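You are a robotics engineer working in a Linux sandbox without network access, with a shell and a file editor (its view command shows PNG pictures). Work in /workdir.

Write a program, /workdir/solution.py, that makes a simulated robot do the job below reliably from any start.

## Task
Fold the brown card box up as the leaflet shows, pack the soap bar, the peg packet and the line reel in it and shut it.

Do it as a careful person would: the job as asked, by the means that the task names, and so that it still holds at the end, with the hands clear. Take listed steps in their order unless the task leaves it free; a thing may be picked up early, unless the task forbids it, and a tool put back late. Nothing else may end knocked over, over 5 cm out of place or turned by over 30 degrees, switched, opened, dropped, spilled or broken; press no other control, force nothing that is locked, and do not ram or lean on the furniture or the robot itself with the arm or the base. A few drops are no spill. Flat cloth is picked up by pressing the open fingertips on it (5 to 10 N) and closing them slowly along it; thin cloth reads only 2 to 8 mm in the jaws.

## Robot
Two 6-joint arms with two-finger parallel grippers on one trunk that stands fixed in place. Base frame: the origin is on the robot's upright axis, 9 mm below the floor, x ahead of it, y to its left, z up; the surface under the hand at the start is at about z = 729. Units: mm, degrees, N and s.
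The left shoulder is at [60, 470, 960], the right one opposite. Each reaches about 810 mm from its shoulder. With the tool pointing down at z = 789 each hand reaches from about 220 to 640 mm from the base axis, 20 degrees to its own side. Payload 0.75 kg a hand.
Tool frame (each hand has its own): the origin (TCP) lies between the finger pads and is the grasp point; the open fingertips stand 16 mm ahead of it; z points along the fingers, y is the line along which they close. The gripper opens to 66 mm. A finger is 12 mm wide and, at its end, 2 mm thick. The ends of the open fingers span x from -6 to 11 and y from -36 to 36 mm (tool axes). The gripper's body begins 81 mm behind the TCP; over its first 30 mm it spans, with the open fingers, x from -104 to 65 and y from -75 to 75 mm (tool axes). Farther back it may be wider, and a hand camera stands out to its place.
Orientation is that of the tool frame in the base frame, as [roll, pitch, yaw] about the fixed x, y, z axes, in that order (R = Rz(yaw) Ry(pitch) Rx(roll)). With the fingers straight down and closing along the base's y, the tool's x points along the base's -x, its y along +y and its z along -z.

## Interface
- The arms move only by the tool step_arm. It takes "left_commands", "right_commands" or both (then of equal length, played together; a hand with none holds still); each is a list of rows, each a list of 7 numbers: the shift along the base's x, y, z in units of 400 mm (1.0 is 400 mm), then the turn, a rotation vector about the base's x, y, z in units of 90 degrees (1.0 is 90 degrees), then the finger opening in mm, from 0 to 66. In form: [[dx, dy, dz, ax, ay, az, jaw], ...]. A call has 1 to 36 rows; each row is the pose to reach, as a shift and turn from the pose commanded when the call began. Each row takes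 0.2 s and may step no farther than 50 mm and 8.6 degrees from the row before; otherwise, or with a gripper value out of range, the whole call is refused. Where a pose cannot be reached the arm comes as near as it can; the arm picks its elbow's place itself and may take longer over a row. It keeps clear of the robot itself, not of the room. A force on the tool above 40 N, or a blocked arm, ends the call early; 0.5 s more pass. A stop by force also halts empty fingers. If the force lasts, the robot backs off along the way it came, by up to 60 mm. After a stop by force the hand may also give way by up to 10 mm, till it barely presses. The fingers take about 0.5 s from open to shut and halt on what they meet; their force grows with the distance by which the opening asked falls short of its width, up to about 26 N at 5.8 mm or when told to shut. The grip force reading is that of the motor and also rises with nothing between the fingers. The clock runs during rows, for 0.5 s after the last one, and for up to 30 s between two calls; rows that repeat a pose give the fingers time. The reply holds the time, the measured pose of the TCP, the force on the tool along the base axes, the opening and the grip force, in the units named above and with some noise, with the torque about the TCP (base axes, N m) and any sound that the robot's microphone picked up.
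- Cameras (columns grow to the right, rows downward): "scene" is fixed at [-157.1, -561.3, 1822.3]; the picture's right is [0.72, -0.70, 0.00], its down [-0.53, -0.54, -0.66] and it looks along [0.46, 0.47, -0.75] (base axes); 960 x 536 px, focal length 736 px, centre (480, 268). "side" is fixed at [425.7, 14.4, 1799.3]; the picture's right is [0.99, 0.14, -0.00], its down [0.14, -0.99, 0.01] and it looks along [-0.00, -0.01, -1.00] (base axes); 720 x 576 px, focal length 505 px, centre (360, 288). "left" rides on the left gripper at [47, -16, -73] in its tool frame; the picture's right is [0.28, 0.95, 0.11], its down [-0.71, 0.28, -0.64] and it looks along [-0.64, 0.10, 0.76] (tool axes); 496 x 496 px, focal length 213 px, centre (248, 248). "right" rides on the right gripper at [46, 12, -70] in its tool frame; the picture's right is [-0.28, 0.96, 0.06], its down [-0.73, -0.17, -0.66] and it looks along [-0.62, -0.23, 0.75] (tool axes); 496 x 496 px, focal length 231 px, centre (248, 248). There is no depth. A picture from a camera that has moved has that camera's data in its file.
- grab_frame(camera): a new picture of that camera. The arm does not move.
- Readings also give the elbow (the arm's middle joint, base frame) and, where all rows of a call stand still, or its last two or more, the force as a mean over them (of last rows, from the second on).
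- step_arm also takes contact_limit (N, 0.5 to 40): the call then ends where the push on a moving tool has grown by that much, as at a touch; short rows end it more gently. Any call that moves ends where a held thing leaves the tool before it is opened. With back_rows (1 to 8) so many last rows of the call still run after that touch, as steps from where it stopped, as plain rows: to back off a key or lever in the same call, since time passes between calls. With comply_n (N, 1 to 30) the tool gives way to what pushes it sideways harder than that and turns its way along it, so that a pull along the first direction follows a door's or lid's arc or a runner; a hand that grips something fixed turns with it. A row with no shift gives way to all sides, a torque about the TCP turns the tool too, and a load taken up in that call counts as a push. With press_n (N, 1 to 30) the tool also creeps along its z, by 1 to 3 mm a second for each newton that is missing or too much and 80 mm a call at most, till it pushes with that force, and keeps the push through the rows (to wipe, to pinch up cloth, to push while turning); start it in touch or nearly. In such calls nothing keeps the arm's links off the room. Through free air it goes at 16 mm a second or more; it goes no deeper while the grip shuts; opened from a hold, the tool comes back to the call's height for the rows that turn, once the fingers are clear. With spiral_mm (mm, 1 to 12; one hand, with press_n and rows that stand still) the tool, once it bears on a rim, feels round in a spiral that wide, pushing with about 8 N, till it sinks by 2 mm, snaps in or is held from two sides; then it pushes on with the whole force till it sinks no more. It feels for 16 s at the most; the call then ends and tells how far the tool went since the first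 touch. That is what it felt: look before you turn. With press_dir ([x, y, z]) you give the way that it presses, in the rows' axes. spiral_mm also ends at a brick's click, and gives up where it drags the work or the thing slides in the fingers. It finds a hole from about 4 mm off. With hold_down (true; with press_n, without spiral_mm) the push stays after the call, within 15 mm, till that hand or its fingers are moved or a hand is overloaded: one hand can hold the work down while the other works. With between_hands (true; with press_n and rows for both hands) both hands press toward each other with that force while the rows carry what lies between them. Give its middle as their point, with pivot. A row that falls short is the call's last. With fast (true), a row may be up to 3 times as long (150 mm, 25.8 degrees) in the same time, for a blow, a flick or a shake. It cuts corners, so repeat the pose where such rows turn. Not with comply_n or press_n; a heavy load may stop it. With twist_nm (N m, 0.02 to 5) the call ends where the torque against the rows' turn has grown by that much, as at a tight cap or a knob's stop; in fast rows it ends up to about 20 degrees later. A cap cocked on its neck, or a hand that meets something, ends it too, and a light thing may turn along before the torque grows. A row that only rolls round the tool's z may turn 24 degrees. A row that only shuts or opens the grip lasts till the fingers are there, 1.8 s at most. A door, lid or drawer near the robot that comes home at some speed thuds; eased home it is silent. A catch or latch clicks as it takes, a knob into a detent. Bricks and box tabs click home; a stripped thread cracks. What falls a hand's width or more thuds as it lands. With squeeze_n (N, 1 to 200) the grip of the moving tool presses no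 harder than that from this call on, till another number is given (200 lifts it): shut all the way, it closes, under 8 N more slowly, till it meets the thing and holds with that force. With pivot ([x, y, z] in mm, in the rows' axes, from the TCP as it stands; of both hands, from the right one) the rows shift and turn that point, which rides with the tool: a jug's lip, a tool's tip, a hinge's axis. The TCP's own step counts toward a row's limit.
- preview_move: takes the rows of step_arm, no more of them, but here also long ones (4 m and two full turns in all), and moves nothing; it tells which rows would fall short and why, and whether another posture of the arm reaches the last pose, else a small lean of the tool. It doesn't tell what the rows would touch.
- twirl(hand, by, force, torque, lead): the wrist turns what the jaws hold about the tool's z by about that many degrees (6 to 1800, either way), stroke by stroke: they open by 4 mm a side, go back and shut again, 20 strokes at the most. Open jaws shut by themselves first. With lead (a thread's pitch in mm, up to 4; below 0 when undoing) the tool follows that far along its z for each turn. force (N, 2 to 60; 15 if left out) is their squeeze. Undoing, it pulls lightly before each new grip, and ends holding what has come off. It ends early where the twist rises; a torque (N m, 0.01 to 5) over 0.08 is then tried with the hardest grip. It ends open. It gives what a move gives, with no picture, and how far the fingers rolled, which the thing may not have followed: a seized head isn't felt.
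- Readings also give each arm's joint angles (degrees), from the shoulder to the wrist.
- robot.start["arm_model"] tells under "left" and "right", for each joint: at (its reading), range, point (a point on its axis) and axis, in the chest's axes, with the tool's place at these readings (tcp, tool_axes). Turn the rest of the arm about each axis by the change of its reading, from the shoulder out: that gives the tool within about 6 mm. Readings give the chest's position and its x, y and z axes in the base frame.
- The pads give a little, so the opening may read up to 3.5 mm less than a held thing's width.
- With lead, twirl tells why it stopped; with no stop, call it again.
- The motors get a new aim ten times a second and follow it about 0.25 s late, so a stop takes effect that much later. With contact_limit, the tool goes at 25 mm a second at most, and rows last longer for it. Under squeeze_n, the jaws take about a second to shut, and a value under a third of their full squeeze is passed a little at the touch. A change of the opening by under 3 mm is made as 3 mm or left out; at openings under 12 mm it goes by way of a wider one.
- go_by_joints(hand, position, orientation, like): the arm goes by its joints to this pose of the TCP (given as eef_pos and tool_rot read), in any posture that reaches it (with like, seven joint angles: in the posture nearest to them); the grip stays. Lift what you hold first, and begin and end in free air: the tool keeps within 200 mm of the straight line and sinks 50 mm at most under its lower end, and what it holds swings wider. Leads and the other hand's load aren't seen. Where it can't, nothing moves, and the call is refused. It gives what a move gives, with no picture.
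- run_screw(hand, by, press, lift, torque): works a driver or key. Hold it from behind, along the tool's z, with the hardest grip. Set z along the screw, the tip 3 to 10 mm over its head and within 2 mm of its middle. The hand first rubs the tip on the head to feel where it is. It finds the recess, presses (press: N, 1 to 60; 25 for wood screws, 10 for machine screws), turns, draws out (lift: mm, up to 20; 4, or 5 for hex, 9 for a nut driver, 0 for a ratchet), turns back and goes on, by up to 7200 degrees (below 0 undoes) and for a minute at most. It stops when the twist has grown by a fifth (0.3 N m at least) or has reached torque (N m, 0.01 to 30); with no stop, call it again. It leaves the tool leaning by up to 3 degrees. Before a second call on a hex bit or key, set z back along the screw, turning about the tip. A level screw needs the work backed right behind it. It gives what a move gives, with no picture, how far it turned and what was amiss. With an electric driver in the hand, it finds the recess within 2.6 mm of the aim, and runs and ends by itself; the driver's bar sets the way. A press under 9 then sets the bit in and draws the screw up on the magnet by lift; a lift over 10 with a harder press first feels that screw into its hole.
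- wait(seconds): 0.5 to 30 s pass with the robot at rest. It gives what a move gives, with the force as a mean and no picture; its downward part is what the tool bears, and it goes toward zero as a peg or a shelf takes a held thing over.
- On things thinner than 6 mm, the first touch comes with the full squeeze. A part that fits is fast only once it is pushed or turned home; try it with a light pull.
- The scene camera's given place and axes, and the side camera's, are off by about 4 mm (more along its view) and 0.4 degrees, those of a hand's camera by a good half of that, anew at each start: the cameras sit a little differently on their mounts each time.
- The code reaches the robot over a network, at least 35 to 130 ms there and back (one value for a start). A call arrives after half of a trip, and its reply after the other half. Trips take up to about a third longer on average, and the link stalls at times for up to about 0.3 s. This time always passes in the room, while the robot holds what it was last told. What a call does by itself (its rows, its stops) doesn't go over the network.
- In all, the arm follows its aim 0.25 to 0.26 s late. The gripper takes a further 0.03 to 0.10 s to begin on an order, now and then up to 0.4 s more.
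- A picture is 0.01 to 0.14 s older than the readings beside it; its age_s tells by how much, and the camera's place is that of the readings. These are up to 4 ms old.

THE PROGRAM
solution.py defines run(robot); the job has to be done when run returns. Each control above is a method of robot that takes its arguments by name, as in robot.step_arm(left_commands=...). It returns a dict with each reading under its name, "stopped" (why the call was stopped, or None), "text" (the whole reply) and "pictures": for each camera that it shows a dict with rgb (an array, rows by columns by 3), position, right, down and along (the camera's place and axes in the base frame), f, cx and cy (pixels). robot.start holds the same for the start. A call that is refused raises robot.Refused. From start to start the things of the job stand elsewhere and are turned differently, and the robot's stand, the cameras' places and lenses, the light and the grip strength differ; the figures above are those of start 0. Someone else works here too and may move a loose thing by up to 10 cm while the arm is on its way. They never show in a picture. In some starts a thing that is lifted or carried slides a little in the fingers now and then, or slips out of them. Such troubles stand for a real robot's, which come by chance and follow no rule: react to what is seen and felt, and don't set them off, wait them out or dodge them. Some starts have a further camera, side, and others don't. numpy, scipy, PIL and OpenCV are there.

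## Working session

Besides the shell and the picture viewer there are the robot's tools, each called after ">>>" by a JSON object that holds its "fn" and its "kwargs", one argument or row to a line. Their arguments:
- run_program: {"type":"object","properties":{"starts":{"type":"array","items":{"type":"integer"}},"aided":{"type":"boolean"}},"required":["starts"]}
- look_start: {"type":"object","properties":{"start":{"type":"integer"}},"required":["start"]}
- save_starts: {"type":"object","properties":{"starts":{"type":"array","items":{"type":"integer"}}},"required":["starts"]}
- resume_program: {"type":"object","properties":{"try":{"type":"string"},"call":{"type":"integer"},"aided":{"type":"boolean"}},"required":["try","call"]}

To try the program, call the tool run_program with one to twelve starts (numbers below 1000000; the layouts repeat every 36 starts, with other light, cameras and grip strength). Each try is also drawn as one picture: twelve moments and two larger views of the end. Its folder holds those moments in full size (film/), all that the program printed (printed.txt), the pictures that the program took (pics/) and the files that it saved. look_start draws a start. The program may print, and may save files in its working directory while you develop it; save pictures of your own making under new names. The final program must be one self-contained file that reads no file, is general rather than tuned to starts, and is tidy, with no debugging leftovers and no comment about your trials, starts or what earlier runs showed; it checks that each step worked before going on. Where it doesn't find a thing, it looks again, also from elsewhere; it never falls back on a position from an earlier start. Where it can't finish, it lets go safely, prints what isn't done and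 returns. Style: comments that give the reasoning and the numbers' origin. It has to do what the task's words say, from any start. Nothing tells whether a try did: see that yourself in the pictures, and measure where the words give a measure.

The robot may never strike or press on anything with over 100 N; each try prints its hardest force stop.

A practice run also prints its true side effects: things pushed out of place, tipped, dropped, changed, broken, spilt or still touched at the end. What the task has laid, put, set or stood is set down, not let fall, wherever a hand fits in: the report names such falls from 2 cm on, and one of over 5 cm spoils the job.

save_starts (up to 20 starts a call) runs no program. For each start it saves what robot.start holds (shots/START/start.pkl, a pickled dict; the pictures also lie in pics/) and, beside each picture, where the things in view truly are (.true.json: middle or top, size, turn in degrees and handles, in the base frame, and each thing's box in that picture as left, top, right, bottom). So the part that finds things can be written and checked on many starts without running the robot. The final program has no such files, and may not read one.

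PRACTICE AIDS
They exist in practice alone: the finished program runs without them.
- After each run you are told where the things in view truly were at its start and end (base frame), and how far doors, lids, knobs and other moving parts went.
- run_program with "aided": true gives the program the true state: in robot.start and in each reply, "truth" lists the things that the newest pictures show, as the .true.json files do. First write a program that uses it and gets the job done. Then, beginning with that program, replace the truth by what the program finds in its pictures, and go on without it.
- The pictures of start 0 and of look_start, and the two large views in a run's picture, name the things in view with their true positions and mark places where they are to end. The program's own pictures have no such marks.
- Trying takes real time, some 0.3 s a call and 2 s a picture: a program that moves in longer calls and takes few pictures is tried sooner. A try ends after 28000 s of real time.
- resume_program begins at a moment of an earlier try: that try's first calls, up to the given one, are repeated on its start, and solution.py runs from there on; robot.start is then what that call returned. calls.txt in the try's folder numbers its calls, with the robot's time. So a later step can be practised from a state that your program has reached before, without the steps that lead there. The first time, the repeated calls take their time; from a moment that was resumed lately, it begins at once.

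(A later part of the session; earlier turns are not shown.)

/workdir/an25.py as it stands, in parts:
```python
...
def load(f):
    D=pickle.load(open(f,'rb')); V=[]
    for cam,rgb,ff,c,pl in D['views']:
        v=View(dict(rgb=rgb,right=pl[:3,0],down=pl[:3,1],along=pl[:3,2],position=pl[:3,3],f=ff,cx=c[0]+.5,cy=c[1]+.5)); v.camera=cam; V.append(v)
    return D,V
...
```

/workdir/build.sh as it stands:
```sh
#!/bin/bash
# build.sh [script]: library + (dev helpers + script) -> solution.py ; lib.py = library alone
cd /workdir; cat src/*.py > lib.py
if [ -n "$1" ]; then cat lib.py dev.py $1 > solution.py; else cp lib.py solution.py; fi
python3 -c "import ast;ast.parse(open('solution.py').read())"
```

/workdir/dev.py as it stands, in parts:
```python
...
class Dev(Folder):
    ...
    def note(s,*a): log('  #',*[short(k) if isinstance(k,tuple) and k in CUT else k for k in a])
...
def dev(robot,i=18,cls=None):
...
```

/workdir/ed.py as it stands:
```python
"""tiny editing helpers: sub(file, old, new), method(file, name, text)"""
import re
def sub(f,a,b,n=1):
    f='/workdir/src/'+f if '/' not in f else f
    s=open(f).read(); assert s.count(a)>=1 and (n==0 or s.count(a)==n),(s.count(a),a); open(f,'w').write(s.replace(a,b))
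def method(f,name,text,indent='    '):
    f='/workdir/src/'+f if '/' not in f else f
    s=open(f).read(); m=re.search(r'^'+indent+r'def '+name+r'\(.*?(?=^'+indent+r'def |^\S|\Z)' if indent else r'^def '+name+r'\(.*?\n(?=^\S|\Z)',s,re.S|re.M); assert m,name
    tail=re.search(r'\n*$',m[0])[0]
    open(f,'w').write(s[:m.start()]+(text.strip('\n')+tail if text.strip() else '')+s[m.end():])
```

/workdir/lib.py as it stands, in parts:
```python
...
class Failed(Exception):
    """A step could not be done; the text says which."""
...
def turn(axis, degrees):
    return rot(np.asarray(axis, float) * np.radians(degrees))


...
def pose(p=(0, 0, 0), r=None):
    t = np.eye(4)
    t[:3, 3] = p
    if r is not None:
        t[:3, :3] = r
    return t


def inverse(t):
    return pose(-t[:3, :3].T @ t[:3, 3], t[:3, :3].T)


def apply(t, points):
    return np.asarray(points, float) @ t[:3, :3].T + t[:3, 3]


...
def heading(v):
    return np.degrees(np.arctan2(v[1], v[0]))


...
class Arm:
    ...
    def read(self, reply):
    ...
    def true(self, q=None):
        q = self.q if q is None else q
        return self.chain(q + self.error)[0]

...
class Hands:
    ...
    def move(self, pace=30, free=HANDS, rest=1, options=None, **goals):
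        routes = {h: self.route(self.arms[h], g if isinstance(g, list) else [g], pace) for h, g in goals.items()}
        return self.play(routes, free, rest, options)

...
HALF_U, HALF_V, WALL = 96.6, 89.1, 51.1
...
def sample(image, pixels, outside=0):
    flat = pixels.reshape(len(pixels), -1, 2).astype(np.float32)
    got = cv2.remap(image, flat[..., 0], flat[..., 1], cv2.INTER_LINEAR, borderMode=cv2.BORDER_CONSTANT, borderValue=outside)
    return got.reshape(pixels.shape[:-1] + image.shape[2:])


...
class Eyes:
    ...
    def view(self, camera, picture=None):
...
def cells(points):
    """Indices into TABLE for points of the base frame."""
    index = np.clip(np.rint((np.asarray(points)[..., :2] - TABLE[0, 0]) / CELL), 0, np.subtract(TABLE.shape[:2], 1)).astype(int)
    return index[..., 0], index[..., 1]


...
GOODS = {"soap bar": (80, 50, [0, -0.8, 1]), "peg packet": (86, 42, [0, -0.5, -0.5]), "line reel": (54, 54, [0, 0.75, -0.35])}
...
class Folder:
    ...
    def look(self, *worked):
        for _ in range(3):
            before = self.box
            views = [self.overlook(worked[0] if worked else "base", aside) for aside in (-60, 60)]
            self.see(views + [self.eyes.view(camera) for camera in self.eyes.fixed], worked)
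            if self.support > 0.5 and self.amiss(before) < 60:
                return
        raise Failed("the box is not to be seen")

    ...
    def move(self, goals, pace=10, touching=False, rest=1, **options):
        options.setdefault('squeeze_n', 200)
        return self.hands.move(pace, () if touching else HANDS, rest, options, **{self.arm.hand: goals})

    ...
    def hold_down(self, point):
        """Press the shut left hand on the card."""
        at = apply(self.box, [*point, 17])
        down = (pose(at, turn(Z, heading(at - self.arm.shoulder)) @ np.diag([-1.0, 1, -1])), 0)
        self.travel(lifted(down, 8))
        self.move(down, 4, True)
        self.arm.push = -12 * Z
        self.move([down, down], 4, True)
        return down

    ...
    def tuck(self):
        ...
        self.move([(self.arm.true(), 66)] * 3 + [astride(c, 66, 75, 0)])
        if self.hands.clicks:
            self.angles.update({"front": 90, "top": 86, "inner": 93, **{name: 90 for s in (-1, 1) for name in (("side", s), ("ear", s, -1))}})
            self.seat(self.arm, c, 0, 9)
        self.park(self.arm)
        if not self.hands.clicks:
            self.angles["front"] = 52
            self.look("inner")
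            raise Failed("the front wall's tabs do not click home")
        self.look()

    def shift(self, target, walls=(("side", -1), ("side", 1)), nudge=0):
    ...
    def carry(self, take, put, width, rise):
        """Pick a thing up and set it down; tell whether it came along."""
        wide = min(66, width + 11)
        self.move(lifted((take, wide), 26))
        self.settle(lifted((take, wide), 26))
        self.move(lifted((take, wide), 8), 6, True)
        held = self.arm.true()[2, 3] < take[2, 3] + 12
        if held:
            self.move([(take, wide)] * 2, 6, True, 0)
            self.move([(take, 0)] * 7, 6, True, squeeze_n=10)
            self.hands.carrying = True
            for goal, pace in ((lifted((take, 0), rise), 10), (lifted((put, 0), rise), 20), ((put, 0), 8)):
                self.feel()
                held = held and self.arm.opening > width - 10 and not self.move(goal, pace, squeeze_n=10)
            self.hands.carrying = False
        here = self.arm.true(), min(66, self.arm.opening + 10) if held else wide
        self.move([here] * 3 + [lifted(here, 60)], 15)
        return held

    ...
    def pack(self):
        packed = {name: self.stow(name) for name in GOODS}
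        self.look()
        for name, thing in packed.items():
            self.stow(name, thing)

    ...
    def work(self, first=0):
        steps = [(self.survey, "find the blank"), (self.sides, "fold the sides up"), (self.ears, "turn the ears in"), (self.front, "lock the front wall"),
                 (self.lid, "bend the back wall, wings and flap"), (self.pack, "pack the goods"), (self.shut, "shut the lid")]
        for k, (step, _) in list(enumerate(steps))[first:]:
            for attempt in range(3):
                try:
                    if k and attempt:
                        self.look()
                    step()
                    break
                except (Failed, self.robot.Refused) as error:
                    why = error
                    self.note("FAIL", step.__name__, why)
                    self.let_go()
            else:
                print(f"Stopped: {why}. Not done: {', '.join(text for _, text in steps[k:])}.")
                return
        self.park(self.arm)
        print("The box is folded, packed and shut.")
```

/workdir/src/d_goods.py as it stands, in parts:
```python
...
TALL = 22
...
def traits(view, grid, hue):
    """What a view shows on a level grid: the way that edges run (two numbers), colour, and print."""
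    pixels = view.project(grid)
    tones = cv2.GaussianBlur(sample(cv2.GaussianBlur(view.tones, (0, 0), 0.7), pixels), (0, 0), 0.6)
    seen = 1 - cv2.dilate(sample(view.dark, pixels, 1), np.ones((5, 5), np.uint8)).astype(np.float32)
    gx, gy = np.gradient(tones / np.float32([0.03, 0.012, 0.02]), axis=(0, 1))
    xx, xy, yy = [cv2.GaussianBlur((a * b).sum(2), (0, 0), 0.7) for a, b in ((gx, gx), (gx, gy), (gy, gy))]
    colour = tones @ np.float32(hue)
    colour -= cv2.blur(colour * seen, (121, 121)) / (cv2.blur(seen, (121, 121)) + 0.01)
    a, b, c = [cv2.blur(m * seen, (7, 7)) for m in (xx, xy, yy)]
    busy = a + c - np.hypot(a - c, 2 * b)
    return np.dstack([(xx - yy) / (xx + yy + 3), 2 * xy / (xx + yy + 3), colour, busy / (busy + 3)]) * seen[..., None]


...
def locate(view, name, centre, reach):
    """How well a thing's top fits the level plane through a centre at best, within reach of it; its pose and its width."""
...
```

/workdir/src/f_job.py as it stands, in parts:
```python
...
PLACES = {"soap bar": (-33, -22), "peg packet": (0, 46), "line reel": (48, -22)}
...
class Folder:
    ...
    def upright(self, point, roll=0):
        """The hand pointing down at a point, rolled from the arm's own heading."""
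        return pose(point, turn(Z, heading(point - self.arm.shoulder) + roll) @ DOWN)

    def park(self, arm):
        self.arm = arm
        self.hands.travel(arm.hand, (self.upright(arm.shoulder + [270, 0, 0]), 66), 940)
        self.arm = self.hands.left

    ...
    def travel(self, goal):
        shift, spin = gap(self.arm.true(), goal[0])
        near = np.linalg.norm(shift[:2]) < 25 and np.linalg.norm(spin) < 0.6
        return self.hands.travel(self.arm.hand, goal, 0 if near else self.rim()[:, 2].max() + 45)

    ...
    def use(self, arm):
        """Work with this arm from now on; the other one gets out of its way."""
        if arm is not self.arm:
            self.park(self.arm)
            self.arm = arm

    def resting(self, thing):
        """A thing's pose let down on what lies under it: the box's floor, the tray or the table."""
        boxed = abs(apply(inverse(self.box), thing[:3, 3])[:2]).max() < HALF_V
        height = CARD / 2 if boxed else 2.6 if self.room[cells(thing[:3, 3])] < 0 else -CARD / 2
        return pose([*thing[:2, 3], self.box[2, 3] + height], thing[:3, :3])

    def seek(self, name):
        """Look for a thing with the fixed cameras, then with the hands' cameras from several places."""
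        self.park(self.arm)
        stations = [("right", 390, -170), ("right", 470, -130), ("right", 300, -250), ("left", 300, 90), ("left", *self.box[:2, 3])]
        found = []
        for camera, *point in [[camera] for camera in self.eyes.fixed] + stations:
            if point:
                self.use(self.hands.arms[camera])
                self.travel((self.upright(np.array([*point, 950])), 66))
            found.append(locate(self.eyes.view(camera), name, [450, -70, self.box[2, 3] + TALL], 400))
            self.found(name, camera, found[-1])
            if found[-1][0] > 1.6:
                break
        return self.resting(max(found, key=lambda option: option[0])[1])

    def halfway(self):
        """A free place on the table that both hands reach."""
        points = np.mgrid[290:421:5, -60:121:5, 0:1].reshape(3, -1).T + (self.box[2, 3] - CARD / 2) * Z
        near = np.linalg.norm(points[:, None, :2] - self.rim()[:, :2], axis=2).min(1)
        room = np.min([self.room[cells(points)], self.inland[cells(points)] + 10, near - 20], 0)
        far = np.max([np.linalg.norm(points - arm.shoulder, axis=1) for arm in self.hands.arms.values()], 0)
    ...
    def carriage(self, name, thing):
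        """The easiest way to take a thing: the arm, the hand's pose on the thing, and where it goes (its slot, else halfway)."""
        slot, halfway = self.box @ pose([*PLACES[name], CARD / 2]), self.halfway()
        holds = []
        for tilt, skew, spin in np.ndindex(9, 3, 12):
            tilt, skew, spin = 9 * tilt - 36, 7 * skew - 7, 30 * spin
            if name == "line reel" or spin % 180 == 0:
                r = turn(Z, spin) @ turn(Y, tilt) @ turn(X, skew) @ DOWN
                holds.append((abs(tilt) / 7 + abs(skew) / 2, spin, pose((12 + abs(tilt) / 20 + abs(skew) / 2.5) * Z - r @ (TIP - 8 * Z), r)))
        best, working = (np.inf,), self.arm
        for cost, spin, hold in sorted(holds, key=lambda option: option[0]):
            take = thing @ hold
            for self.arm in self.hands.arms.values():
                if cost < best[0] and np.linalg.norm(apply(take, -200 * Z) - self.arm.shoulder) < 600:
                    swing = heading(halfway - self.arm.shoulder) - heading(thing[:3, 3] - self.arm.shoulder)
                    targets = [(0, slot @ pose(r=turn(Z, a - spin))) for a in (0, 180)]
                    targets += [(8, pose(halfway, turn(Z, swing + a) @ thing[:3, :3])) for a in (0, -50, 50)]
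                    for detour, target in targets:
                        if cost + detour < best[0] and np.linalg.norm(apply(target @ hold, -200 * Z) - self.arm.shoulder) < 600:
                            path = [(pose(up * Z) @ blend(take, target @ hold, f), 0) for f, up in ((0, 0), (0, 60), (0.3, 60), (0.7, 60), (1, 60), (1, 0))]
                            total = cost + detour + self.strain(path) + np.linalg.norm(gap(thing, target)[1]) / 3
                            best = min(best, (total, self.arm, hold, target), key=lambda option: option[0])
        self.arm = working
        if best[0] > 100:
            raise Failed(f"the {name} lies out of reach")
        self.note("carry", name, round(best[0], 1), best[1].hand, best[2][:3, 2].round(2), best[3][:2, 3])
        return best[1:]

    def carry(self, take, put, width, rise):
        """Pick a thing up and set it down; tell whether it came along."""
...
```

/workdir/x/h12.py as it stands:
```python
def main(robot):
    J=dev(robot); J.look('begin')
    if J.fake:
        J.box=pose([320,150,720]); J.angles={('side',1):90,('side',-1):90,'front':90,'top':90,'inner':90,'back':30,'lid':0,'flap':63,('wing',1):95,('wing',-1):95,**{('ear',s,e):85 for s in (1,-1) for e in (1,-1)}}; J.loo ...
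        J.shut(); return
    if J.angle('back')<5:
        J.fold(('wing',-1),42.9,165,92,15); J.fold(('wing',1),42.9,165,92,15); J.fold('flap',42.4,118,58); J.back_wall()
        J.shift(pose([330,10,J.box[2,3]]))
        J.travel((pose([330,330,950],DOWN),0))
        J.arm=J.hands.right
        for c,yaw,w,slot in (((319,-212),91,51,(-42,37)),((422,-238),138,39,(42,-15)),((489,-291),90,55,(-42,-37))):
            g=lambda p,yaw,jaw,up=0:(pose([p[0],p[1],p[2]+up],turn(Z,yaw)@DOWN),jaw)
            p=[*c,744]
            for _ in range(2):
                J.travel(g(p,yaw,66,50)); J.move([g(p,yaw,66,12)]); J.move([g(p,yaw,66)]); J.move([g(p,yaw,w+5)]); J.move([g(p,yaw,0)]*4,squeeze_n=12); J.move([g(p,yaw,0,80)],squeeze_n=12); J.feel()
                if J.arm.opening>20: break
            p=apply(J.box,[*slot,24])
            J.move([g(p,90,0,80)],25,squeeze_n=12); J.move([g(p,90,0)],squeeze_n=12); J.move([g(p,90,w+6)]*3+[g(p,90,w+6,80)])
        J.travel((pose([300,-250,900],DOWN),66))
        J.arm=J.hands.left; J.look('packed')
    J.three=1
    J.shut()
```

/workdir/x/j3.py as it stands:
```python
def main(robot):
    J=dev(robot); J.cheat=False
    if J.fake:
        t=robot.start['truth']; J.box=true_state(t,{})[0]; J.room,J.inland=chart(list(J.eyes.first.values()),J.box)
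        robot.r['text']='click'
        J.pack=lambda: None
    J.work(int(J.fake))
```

```bash
cd /workdir && cat > /tmp/e.py <<'E'
import sys; sys.path.insert(0,'/workdir')
from ed import *
sub('d_goods.py','''    seen = 1 - cv2.dilate(sample(view.dark, pixels, 1), np.ones((5, 5), np.uint8)).astype(np.float32)
''','''    shade = cv2.dilate(sample(view.dark, pixels, 2), np.ones((5, 5), np.uint8))
    seen = np.float32(shade == 0)
''')
sub('d_goods.py','''    return np.dstack([(xx - yy) / (xx + yy + 3), 2 * xy / (xx + yy + 3), colour, busy / (busy + 3)]) * seen[..., None]
''','''    edge = (shade < 2) / (xx + yy + 3)
    return np.dstack([(xx - yy) * edge, 2 * xy * edge, colour * seen, busy / (busy + 3) * seen])
''')
method('f_job.py','seek','''
    def seek(self, name):
        """The likeliest places of a thing, best first: by the fixed cameras, else by the hands' cameras from several stations."""
        self.park(self.arm)
        stations = [("right", 390, -170), ("right", 470, -130), ("right", 300, -250), ("left", 300, 90), ("left", *self.box[:2, 3])]
        found = []
        for camera, *point in [[camera] for camera in self.eyes.fixed] + stations:
            if point:
                self.use(self.hands.arms[camera])
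                self.travel((self.upright(np.array([*point, 950]) + self.rng.uniform(-15, 15, 3)), 66))
            fit, top, width = locate(self.eyes.view(camera), name, [450, -70, self.box[2, 3] + TALL], 400)
            self.found(name, camera, (fit, top, width))
            if self.inland[cells(top[:3, 3])] > -30 and np.linalg.norm(top[:3, 3] - self.hands.right.shoulder) < 900 and top[0, 3] < 740:
                found.append((fit, self.resting(top)))
                if fit > 1.6:
                    break
        if not found:
            raise Failed(f"the {name} is not to be seen")
        return [thing for _, thing in sorted(found, key=lambda option: -option[0])[:3]]
''')
method('f_job.py','stow','''
    def stow(self, name, *guesses):
        """Bring a thing to its slot in the box, with a close look before each grasp; tell where it lies."""
        for _ in range(14):
            thing, *guesses = guesses or self.seek(name)
            way = self.carriage(name, thing)
            if not way:
                continue
            self.hover(thing, *way)
            fit, top, width = locate(self.eyes.view(self.arm.hand), name, thing[:3, 3] + TALL * Z, 110)
            self.found(name, self.arm.hand, (fit, top, width))
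            moved, thing = np.linalg.norm((top - thing)[:2, 3]) > 20, self.resting(top)
            off = inverse(self.box @ pose([*PLACES[name], 0])) @ thing
            if fit > 0.8 and abs(off[:2, 3]).max() < 8 and (name == "line reel" or abs(off[1, 0]) < 0.2):
                return thing
            if fit > 0.8 and moved:
                guesses = [thing, *guesses]
            elif fit > 1.05 and (way := self.carriage(name, thing)):
                _, hold, target = way
                self.hover(thing, *way)
                clear = all(apply(inverse(self.box), t[:3, 3])[1] < -HALF_V for t in (thing, target))
                guesses = [target if self.carry(thing @ hold, target @ hold, width, 38 if clear else 64) else thing]
        raise Failed(f"the {name} is not found, out of reach or does not stay in the jaws")

    def hover(self, thing, arm, hold, _):
        self.use(arm)
        self.travel((thing @ hold @ pose(-75 * Z), 66))
''')
sub('f_job.py','''        if best[0] > 100:
            raise Failed(f"the {name} lies out of reach")
        self.note("carry", name, round(best[0], 1), best[1].hand, best[2][:3, 2].round(2), best[3][:2, 3])
        return best[1:]
''','''        self.note("carry", name, round(best[0], 1), *([best[1].hand, best[2][:3, 2].round(2), best[3][:2, 3]] if best[1:] else []))
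        return best[1:] if best[0] < 100 else None
''')
E
python3 /tmp/e.py; ./build.sh x/j3.py; python3 --version; grep -h "# carry" runs/12[38]_start*/log.txt | awk '{print $5}' | sort -n | tail -12 | tr '\n' ' '; grep -hE "soap left fit" runs/128_start160/log.txt | cut -c1-60 | head -3; python3 - <<'E'
import json,glob,numpy as np
P=[]
for i in range(36):
    T={}
    for f in glob.glob(f'/workdir/shots/{i}/pics/*.true.json'):
        for t in json.load(open(f))['things']: T[t['name']]=t
    P+=[(round(np.hypot(T[n]['centre'][0]-60,T[n]['centre'][1]+470)),i,n[:4],T[n]['centre'][:2]) for n in ('soap bar','peg packet','line reel') if n in T]
print(sorted(P)[-6:])
E
```

```text
Python 3.13.15
11.7 11.8 11.9 11.9 12.0 12.0 12.3 14.7 15.4 16.1 16.6 17.9 816 t1596 soap left fit 1.59 [311.   5.] 18 | err [-1.6  0.7
827 t1616 soap left fit 0.99 [366.  72.] 15 | err [-2.7 -4.8
829 t1620 soap left fit 1.63 [369.  78.] 15 | err [-0.3  0.2
[(625, 24, 'line', [620.0, -193.0]), (628, 28, 'line', [569.0, -103.0]), (639, 0, 'soap', [622.0, -166.0]), (643, 34, 'line', [522.0, -23.0]), (649, 11, 'line', [617.0, -136.0]), (691, 30, 'soap', [551.0, 16.0])]
```

```bash
cd /workdir && cat > /tmp/e.py <<'E'
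import sys,re,glob; sys.path.insert(0,'/workdir')
from ed import *
sub('f_job.py','''            if self.inland[cells(top[:3, 3])] > -30 and np.linalg.norm(top[:3, 3] - self.hands.right.shoulder) < 900 and top[0, 3] < 740:
                found.append((fit, self.resting(top)))
                if fit > 1.6:
                    break
        if not found:
            raise Failed(f"the {name} is not to be seen")
        return [thing for _, thing in sorted(found, key=lambda option: -option[0])[:3]]
''','''            found.append((fit, self.resting(top)))
            if fit > 1.6:
                break
        return [thing for _, thing in sorted(found, key=lambda option: -option[0])[:4]]
''')
sub('f_job.py','''                held = held and self.arm.opening > width - 10 and not self.move(goal, pace, squeeze_n=10)
            self.hands.carrying = False
''','''                for _ in range(2):
                    if self.arm.opening < width - 10 or not self.move(goal, pace, squeeze_n=10):
                        break
                    self.move([(self.arm.true(), 0)] * 7, squeeze_n=10)
            self.hands.carrying, held = False, self.arm.opening > width - 10
''')
sub('f_job.py','''        packed = {name: self.stow(name) for name in GOODS}
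        self.look()
''','''        packed = {}
        for name in GOODS:
            packed[name] = self.stow(name)
            self.use(self.hands.left)
            self.look()
''')
sub('f_job.py','''            raise Failed("the front wall's tabs do not click home")
        self.look()
''','''            raise Failed("the front wall's tabs do not click home")
''')
sub('f_job.py','''            for attempt in range(3):
                try:
                    if k and attempt:
                        self.look()
''','''            for _ in range(3):
                try:
                    if k:
                        self.use(self.hands.left)
                        self.look()
''')
sub('f_job.py','''        at = apply(self.box, [*point, 17])
        down = (pose(at, turn(Z, heading(at - self.arm.shoulder)) @ np.diag([-1.0, 1, -1])), 0)
''','''        down = self.upright(apply(self.box, [*point, 17])), 0
''')
method('c_model.py','cast','')
for f in glob.glob('/workdir/src/*.py'):
    s=open(f).read(); open(f,'w').write(re.sub(r'\bCrease\(','section(',s))
E
python3 /tmp/e.py; ./build.sh x/j3.py; python3 fake.py 9; cp lib.py x/lib_before_tidy.py; mkdir -p old_src && cp src/*.py old_src/
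cat > same.py <<'E'
# which functions/constants differ (docstrings and comments aside): python3 same.py OLD NEW
import ast,sys,difflib
def parts(f):
    t=ast.parse(open(f).read()); o={}
    for n in ast.walk(t):
        if isinstance(n,(ast.FunctionDef,ast.ClassDef,ast.Module)) and ast.get_docstring(n): n.body=n.body[1:] or [ast.Pass()]
    for n in t.body:
        if isinstance(n,ast.ClassDef): o.update({n.name+'.'+getattr(m,'name','_'):ast.unparse(m) for m in n.body})
        else: o[getattr(n,'name',None) or ast.unparse(n).split(' =')[0]]=ast.unparse(n)
    return o
a,b=map(parts,sys.argv[1:3])
for k in {**a,**b}:
    if a.get(k)!=b.get(k):
        print('*',k)
        for l in difflib.unified_diff(a.get(k,'').split('\n'),b.get(k,'').split('\n'),n=0,lineterm=''):
            if l[0] in '+-' and l[:3] not in('+++','---') and l[1:].strip(): print('   ',l[0],l[1:].strip()[:170])
E
cat > build.sh <<'E'
#!/bin/bash
# build.sh [script]: library + (dev helpers + script) -> solution.py ; lib.py = library with dev hooks
# no argument: the FINAL solution.py (hook lines and lines marked "# dev" are stripped)
cd /workdir; cat src/*.py > lib.py
if [ -n "$1" ]; then cat lib.py dev.py $1 > solution.py; else grep -vE '^ *self\.(note|feel|spy|dump|found)\(|# dev$' lib.py > solution.py; fi
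python3 -c "import ast;ast.parse(open('solution.py').read())"
E
```

```text
Stopped: the lid does not stay shut. Not done: shut the lid.
9 ok 471 1053
```

```bash
cd /workdir && wc src/*.py && cat build.sh && cat src/a_base.py src/b_arm.py
```

```text
   84   321  2011 src/a_base.py
  242  1486 12344 src/b_arm.py
  244  1702 12584 src/c_model.py
  231  1583 12328 src/d_eyes.py
   48   453  2730 src/d_goods.py
   98   701  4328 src/e_fold.py
  759  4683 38782 src/f_job.py
 1706 10929 85107 total
#!/bin/bash
# build.sh [script]: library + (dev helpers + script) -> solution.py ; lib.py = library with dev hooks
# no argument: the FINAL solution.py (hook lines and lines marked "# dev" are stripped)
cd /workdir; cat src/*.py > lib.py
if [ -n "$1" ]; then cat lib.py dev.py $1 > solution.py; else grep -vE '^ *self\.(note|feel|spy|dump|found)\(|# dev$' lib.py > solution.py; fi
python3 -c "import ast;ast.parse(open('solution.py').read())"
import re

import cv2
import numpy as np
from scipy import ndimage
from scipy.spatial.transform import Rotation

HANDS = ("left", "right")
X, Y, Z = np.eye(3)


class Failed(Exception):
    """A step could not be done; the text says which."""


# ---------------------------------------------------------------- poses

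def unit(v):
    v = np.asarray(v, float)
    return v / np.linalg.norm(v, axis=-1, keepdims=True)


def rot(v):
    """Rotation matrix of a rotation vector (radians)."""
    a = float(np.sqrt(v[0] ** 2 + v[1] ** 2 + v[2] ** 2))
    if a < 1e-12:
        return np.eye(3)
    x, y, z = v[0] / a, v[1] / a, v[2] / a
    k = np.array([[0, -z, y], [z, 0, -x], [-y, x, 0]])
    return np.eye(3) + np.sin(a) * k + (1 - np.cos(a)) * k @ k


def turn(axis, degrees):
    return rot(np.asarray(axis, float) * np.radians(degrees))


def rotvec(r):
    v = 0.5 * np.array([r[2, 1] - r[1, 2], r[0, 2] - r[2, 0], r[1, 0] - r[0, 1]])
    sin, cos = np.sqrt(v @ v), (r[0, 0] + r[1, 1] + r[2, 2] - 1) / 2
    if cos < -0.99:
        return Rotation.from_matrix(r[:3, :3]).as_rotvec()
    return v * (np.arctan2(sin, cos) / sin if sin > 1e-12 else 1)


def pose(p=(0, 0, 0), r=None):
    t = np.eye(4)
    t[:3, 3] = p
    if r is not None:
        t[:3, :3] = r
    return t


def inverse(t):
    return pose(-t[:3, :3].T @ t[:3, 3], t[:3, :3].T)


def apply(t, points):
    return np.asarray(points, float) @ t[:3, :3].T + t[:3, 3]


def about(point, axis, degrees):
    """The motion that turns things about a line."""
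    r = turn(axis, degrees)
    return pose(point - r @ point, r)


def gap(a, b):
    """Shift and rotation vector that lead from pose a to pose b."""
    return b[:3, 3] - a[:3, 3], rotvec(b[:3, :3] @ a[:3, :3].T)


def blend(a, b, f):
    shift, spin = gap(a, b)
    return pose(a[:3, 3] + f * shift, rot(f * spin) @ a[:3, :3])


def heading(v):
    return np.degrees(np.arctan2(v[1], v[0]))


def wrap(degrees, period=360):
    return (degrees + period / 2) % period - period / 2


# ---------------------------------------------------------------- arms

TIP = np.array([3.5, 0, 16])
JOINTS = [0, 1, 3, 4, 5, 6]     # the third of the seven readings is a dummy
BAND = np.array([0.15, 0.65, 0.33, 0.15, 0.17, 0.2])
STICK = np.array([0.08, 0.25, 0.2, 0.3, 0.3, 0.3])
SAG = np.array([0.16, 0.16, 0.1, 0.47, 0.56, 1.16])


class Arm:
    def __init__(self, start, hand):
        self.hand = hand
        model = start["arm_model"][hand]
        chest = pose(start["chest position"], np.array(start["chest axes"]).T)
        self.at = np.array(model["at"])[JOINTS]
        self.limits = np.array(model["range"])[JOINTS].T + [[3], [-3]]
        self.points = apply(chest, np.array(model["point"])[JOINTS])
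        self.axes = unit(np.array(model["axis"])[JOINTS] @ chest[:3, :3].T)
        u, _, v = np.linalg.svd(np.array(model["tool_axes"]).T)
        self.tool = chest @ pose(model["tcp"], u @ v)
        self.shoulder = self.points[1]
        self.error = np.zeros(6)
        self.jaw = 66.0
        self.push, self.load = np.zeros(3), np.zeros(3)
        self.read(start)
        self.lead = 0.18 * SAG * self.loads(self.q)
        self.command = self.order(self.q, self.lead)
        self.aim = self.q.copy()

    def chain(self, q):
        t, axes, points = np.eye(4), [], []
        for axis, point, angle in zip(self.axes, self.points, q - self.at):
            t = t @ about(point, axis, angle)
            axes.append(t[:3, :3] @ axis)
            points.append(t[:3, :3] @ point + t[:3, 3])
        return t @ self.tool, np.array(axes), np.array(points)

    def solve(self, goal, q):
        q = np.array(q, float)
        for _ in range(40):
            t, axes, points = self.chain(q)
            shift, spin = gap(t, goal)
            miss = np.r_[shift, 200 * spin]
            if miss @ miss < 1e-3:
                break
            jac = np.c_[np.cross(axes, t[:3, 3] - points), 200 * axes].T
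            step = np.degrees(np.linalg.solve(jac.T @ jac + 25 * np.eye(6), jac.T @ miss))
            q = np.clip(q + step * min(1, 20 / abs(step).max()), *self.limits)
        return q, np.sqrt(miss @ miss)

    def read(self, reply):
        h = self.hand
        self.reading = pose(reply[h + "_eef_pos"], Rotation.from_euler("xyz", reply[h + "_tool_rot"], degrees=True).as_matrix())
        self.q = np.array(reply[h + "_joint angles"])[JOINTS]
        t, axes, points = self.chain(self.q)
        shift, spin = gap(t, self.reading)
        jac = np.c_[np.cross(axes, t[:3, 3] - points), 60 * axes].T
        self.q += np.degrees(np.linalg.solve(jac.T @ jac + 3600 * np.eye(6), jac.T @ np.r_[shift, 60 * spin]))
        self.opening, self.grip = reply[h + "_finger_gap"], reply[h + "_grasp_force"]
        self.force = np.array(reply.get(h + "_mean force", reply[h + "_force"]))

    def loads(self, q):
        """Gravity's moment about each joint, in N m, for rough link weights."""
        t, axes, points = self.chain(q)
        out = np.zeros(6)
        for place, newtons, joints in ((points[2], 8, 2), (points[4], 5, 3), (apply(t, [-10, 0, -110]), 8, 6)):
            arm = place - points[:joints]
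            out[:joints] += newtons * (arm[:, 0] * axes[:joints, 1] - arm[:, 1] * axes[:joints, 0]) / 1000
        return out

    def true(self, q=None):
        q = self.q if q is None else q
        return self.chain(q + self.error)[0]

    def joints_for(self, goal, q):
        real, miss = self.solve(goal, q + self.error)
        return real - self.error, miss

    def posture(self, goal):
        """Joint angles for a pose, with the wrist bent downward."""
        waist = self.axes[0, 2] * heading(goal[:3, 3] - 180 * goal[:3, 2] - self.shoulder)
        q = np.array([waist, 30, 90, 0, 55, 0.0])
        q[5] = np.clip(np.degrees(gap(self.chain(q)[0], goal)[1] @ self.chain(q)[1][5]), -165, 165)
        return self.joints_for(goal, q)

    def strain(self, goals, floor):
        """How awkward a run of poses is: near the joints' limits, a straight wrist or the deck."""
        q, _ = self.posture(goals[0][0])
        worst = 0
        for goal, _ in goals:
            q, miss = self.joints_for(goal, q)
            hull = apply(self.chain(q)[0], np.r_[HULL, KNUCKLES])
            room = min(np.maximum(hull[:, 0] - DECK_X, hull[:, 2] - DECK_Z).min(), apply(goal, HULL)[:, 2].min() - floor - 10)
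            margin = np.minimum(q - self.limits[0], self.limits[1] - q).min()
            worst = max(worst, 100 * (miss > 1) + max(0, 12 - margin) + max(0, 30 - abs(q[4])) + 5 * max(0, 5 - room))
        return worst

    def order(self, q, lead):
        t, axes, points = self.chain(q)
        levers = np.cross(axes, apply(t, TIP) - points) / 1000
        lead = np.where(lead * (levers @ self.push) < -0.2, 0, lead)
        return self.chain(q + lead + SAG * (1.45 * levers @ (self.push + self.load) - self.loads(q)))[0]

    def insist(self, most):
        """Add to the push most of the force that the fingertip's lag tells of; tell the lag."""
        t, axes, points = self.chain(self.q)
        levers = np.cross(axes, apply(t, TIP) - points)
        give = levers.T @ (np.radians(1.45 * SAG)[:, None] * levers) / 1000
        lag = apply(self.chain(self.aim)[0], TIP) - apply(t, TIP)
        self.load = self.load + 0.7 * np.linalg.solve(give + 0.2 * np.eye(3), lag)
        self.load *= min(1, most / (np.linalg.norm(self.load) + 1e-9))
        self.aim = self.q.copy()
        return np.linalg.norm(lag)

    def band(self, q):
        band = BAND.copy()
        band[1] += 0.07 * abs(self.loads(q)[1])
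        return band


class Hands:
    def __init__(self, robot):
        self.robot = robot
        self.arms = {h: Arm(robot.start, h) for h in HANDS}
        self.left, self.right = self.arms["left"], self.arms["right"]
        self.reply, self.clicks, self.carrying = robot.start, 0, False

    def route(self, arm, goals, pace):
        """Joint angles and jaw openings, row by row, through a list of (pose, opening)."""
        q, jaw, rows = arm.aim, arm.jaw, []
        here = arm.true(q)
        for goal in goals:
            goal, opening = goal if isinstance(goal, tuple) else (goal, jaw)
            shift, spin = gap(here, goal)
            n = int(max(1, np.ceil(np.linalg.norm(shift) / pace - 0.05), np.ceil(np.degrees(np.linalg.norm(spin)) / min(7, 1.5 + pace / 3))))
            for i in range(1, n + 1):
                q, miss = arm.joints_for(blend(here, goal, i / n), q)
                if miss > 25:
                    raise Failed(f"the {arm.hand} arm does not reach {goal[:3, 3].round()}")
                rows.append((q, jaw + (opening - jaw) * i / n))
            here, jaw = goal, opening
        return rows

    def move(self, pace=30, free=HANDS, rest=1, options=None, **goals):
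        routes = {h: self.route(self.arms[h], g if isinstance(g, list) else [g], pace) for h, g in goals.items()}
        return self.play(routes, free, rest, options)

    def travel(self, hand, goal, height):
        """Rise to a height, swing over by the joints and come down on the goal."""
        arm = self.arms[hand]
        here, (there, jaw) = arm.true(arm.aim), goal
        height = max(height, min(there[2, 3], here[2, 3] + 80))
        over = [pose(max(0, height - t[2, 3]) * Z) @ t for t in (here, there)]
        end, miss = arm.posture(there)
        if miss > 25:
            raise Failed(f"the {hand} arm does not reach {there[:3, 3].round()}")
        up, down = [arm.aim], [end]
        for path, low, high in ((up, here, over[0]), (down, there, over[1])):
            for f in np.linspace(0, 1, int((high[2, 3] - low[2, 3]) / 32) + 2)[1:]:
                path.append(arm.joints_for(blend(low, high, f), path[-1])[0])
        first, last = up[-1], down.pop()
        n = int(max(abs(last - first).max() / 7.5, np.linalg.norm(gap(*over)[0]) / 40)) + 1
        rows = [(q, arm.jaw) for q in up[1:]] + [(q, jaw) for q in [*np.linspace(first, last, n + 1)[1:], *down[::-1]]]
        return self.play({hand: rows})

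    def play(self, routes, free=HANDS, rest=1, options=None):
        n = max(len(r) for r in routes.values())
        state = {h: (self.arms[h].aim, self.arms[h].lead, self.arms[h].jaw) for h in routes}
        plan = {h: [] for h in routes}
        for i in range(n):
            new, pause = {}, False
            for h, route in routes.items():
                arm = self.arms[h]
                q0, lead0, _ = state[h]
                q, jaw = route[min(i, len(route) - 1)]
                band = arm.band(q)
                lead = np.clip(lead0 + 20 * (q - q0), -band, band)
                pause |= abs(lead - lead0)[1] > 1.0 and not arm.push.any()
                new[h] = (q, lead, jaw)
            for h in routes:
                q, lead, jaw = new[h]
                if pause:
                    plan[h].append((self.arms[h].order(state[h][0], lead), state[h][2]))
                plan[h].append((self.arms[h].order(q, lead), jaw))
            state = new
        still = {h: (arm.command, arm.jaw) for h, arm in self.arms.items() if arm.push.any() or arm.load.any()}
        steps = [{**still, **dict(zip(plan, step))} for step in zip(*plan.values())]
        steps += steps[-1:] * rest
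        for _ in range(20):
            done = self.send(steps, options or {})
            slipped = "left the tool" in (self.reply["stopped"] or "") and not self.carrying
            ramp = [{h: (blend(self.arms[h].command, t, f), jaw) for h, (t, jaw) in steps[done - 1].items()} for f in (0.25, 0.5, 0.75, 1)]
            steps = ramp * slipped + steps[done:]
            if not steps or self.reply["stopped"] and not slipped:
                break
        for h, arm in self.arms.items():
            arm.read(self.reply)
            if h in routes:
                arm.aim, arm.lead = state[h][:2]
                if self.reply["stopped"]:
                    arm.aim, arm.lead = arm.q.copy(), np.zeros(6)
                elif h in free:
                    band = arm.band(arm.q) + STICK
                    arm.lead = np.clip(arm.aim + arm.lead - arm.q, -band, band)
                    arm.aim = arm.q.copy()
                    arm.command = arm.order(arm.aim, arm.lead)
        return self.reply["stopped"]


    def send(self, steps, options):
        """Play as many of the steps as one call holds; tell how many are done."""
        last = {h: self.arms[h].command for h in steps[0]}
        rows = []
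        for i, step in enumerate(steps):
            gaps = [gap(last[h], t) for h, (t, _) in step.items()]
            parts = int(max(max(np.linalg.norm(s) / 49, np.degrees(np.linalg.norm(w)) / 8.4) for s, w in gaps)) + 1
            if rows and (len(rows) + parts > 36 or any(np.linalg.norm(gap(self.arms[h].command, t)[1]) > 2.8 for h, (t, _) in step.items())):
                break
            rows += [(i, {h: (blend(last[h], t, (k + 1) / parts), jaw) for h, (t, jaw) in step.items()}) for k in range(parts)]
            last = {h: t for h, (t, _) in step.items()}
        call = dict(options)
        for h in last:
            arm = self.arms[h]
            call[h + "_commands"] = [[*map(float, np.concatenate(gap(arm.command, row[h][0])) / np.repeat([400, np.pi / 2], 3)), float(row[h][1])] for _, row in rows]
            arm.command, arm.jaw = rows[-1][1][h]
        self.reply = self.robot.step_arm(**call)
        self.clicks += self.reply["text"].count("click")
        if "short" in self.reply["text"] or self.reply["stopped"]:
            log("   MOVE", self.reply["t"], (self.reply["stopped"] or "")[11:75], re.findall(r"\(row.*short.*", self.reply["text"])[:1], len(rows), *[self.arms[h].command[:3, 3].round() for h in last])
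        if not self.reply["stopped"]:
            return rows[-1][0] + 1
        number = re.search(r"row (\d+)", self.reply["stopped"])
        done, row = rows[min(len(rows), int(number[1])) - 1 if number else -1]
        for h, arm in self.arms.items():
            arm.read(self.reply)
            arm.command, arm.jaw = arm.reading, row[h][1] if h in row else arm.jaw
            try:
                self.robot.go_by_joints(hand=h, position=self.reply[h + "_eef_pos"], orientation=self.reply[h + "_tool_rot"], like=self.reply[h + "_joint angles"])
            except self.robot.Refused as why:
                log("   MOVE refused", h, why)
        return done + 1
```

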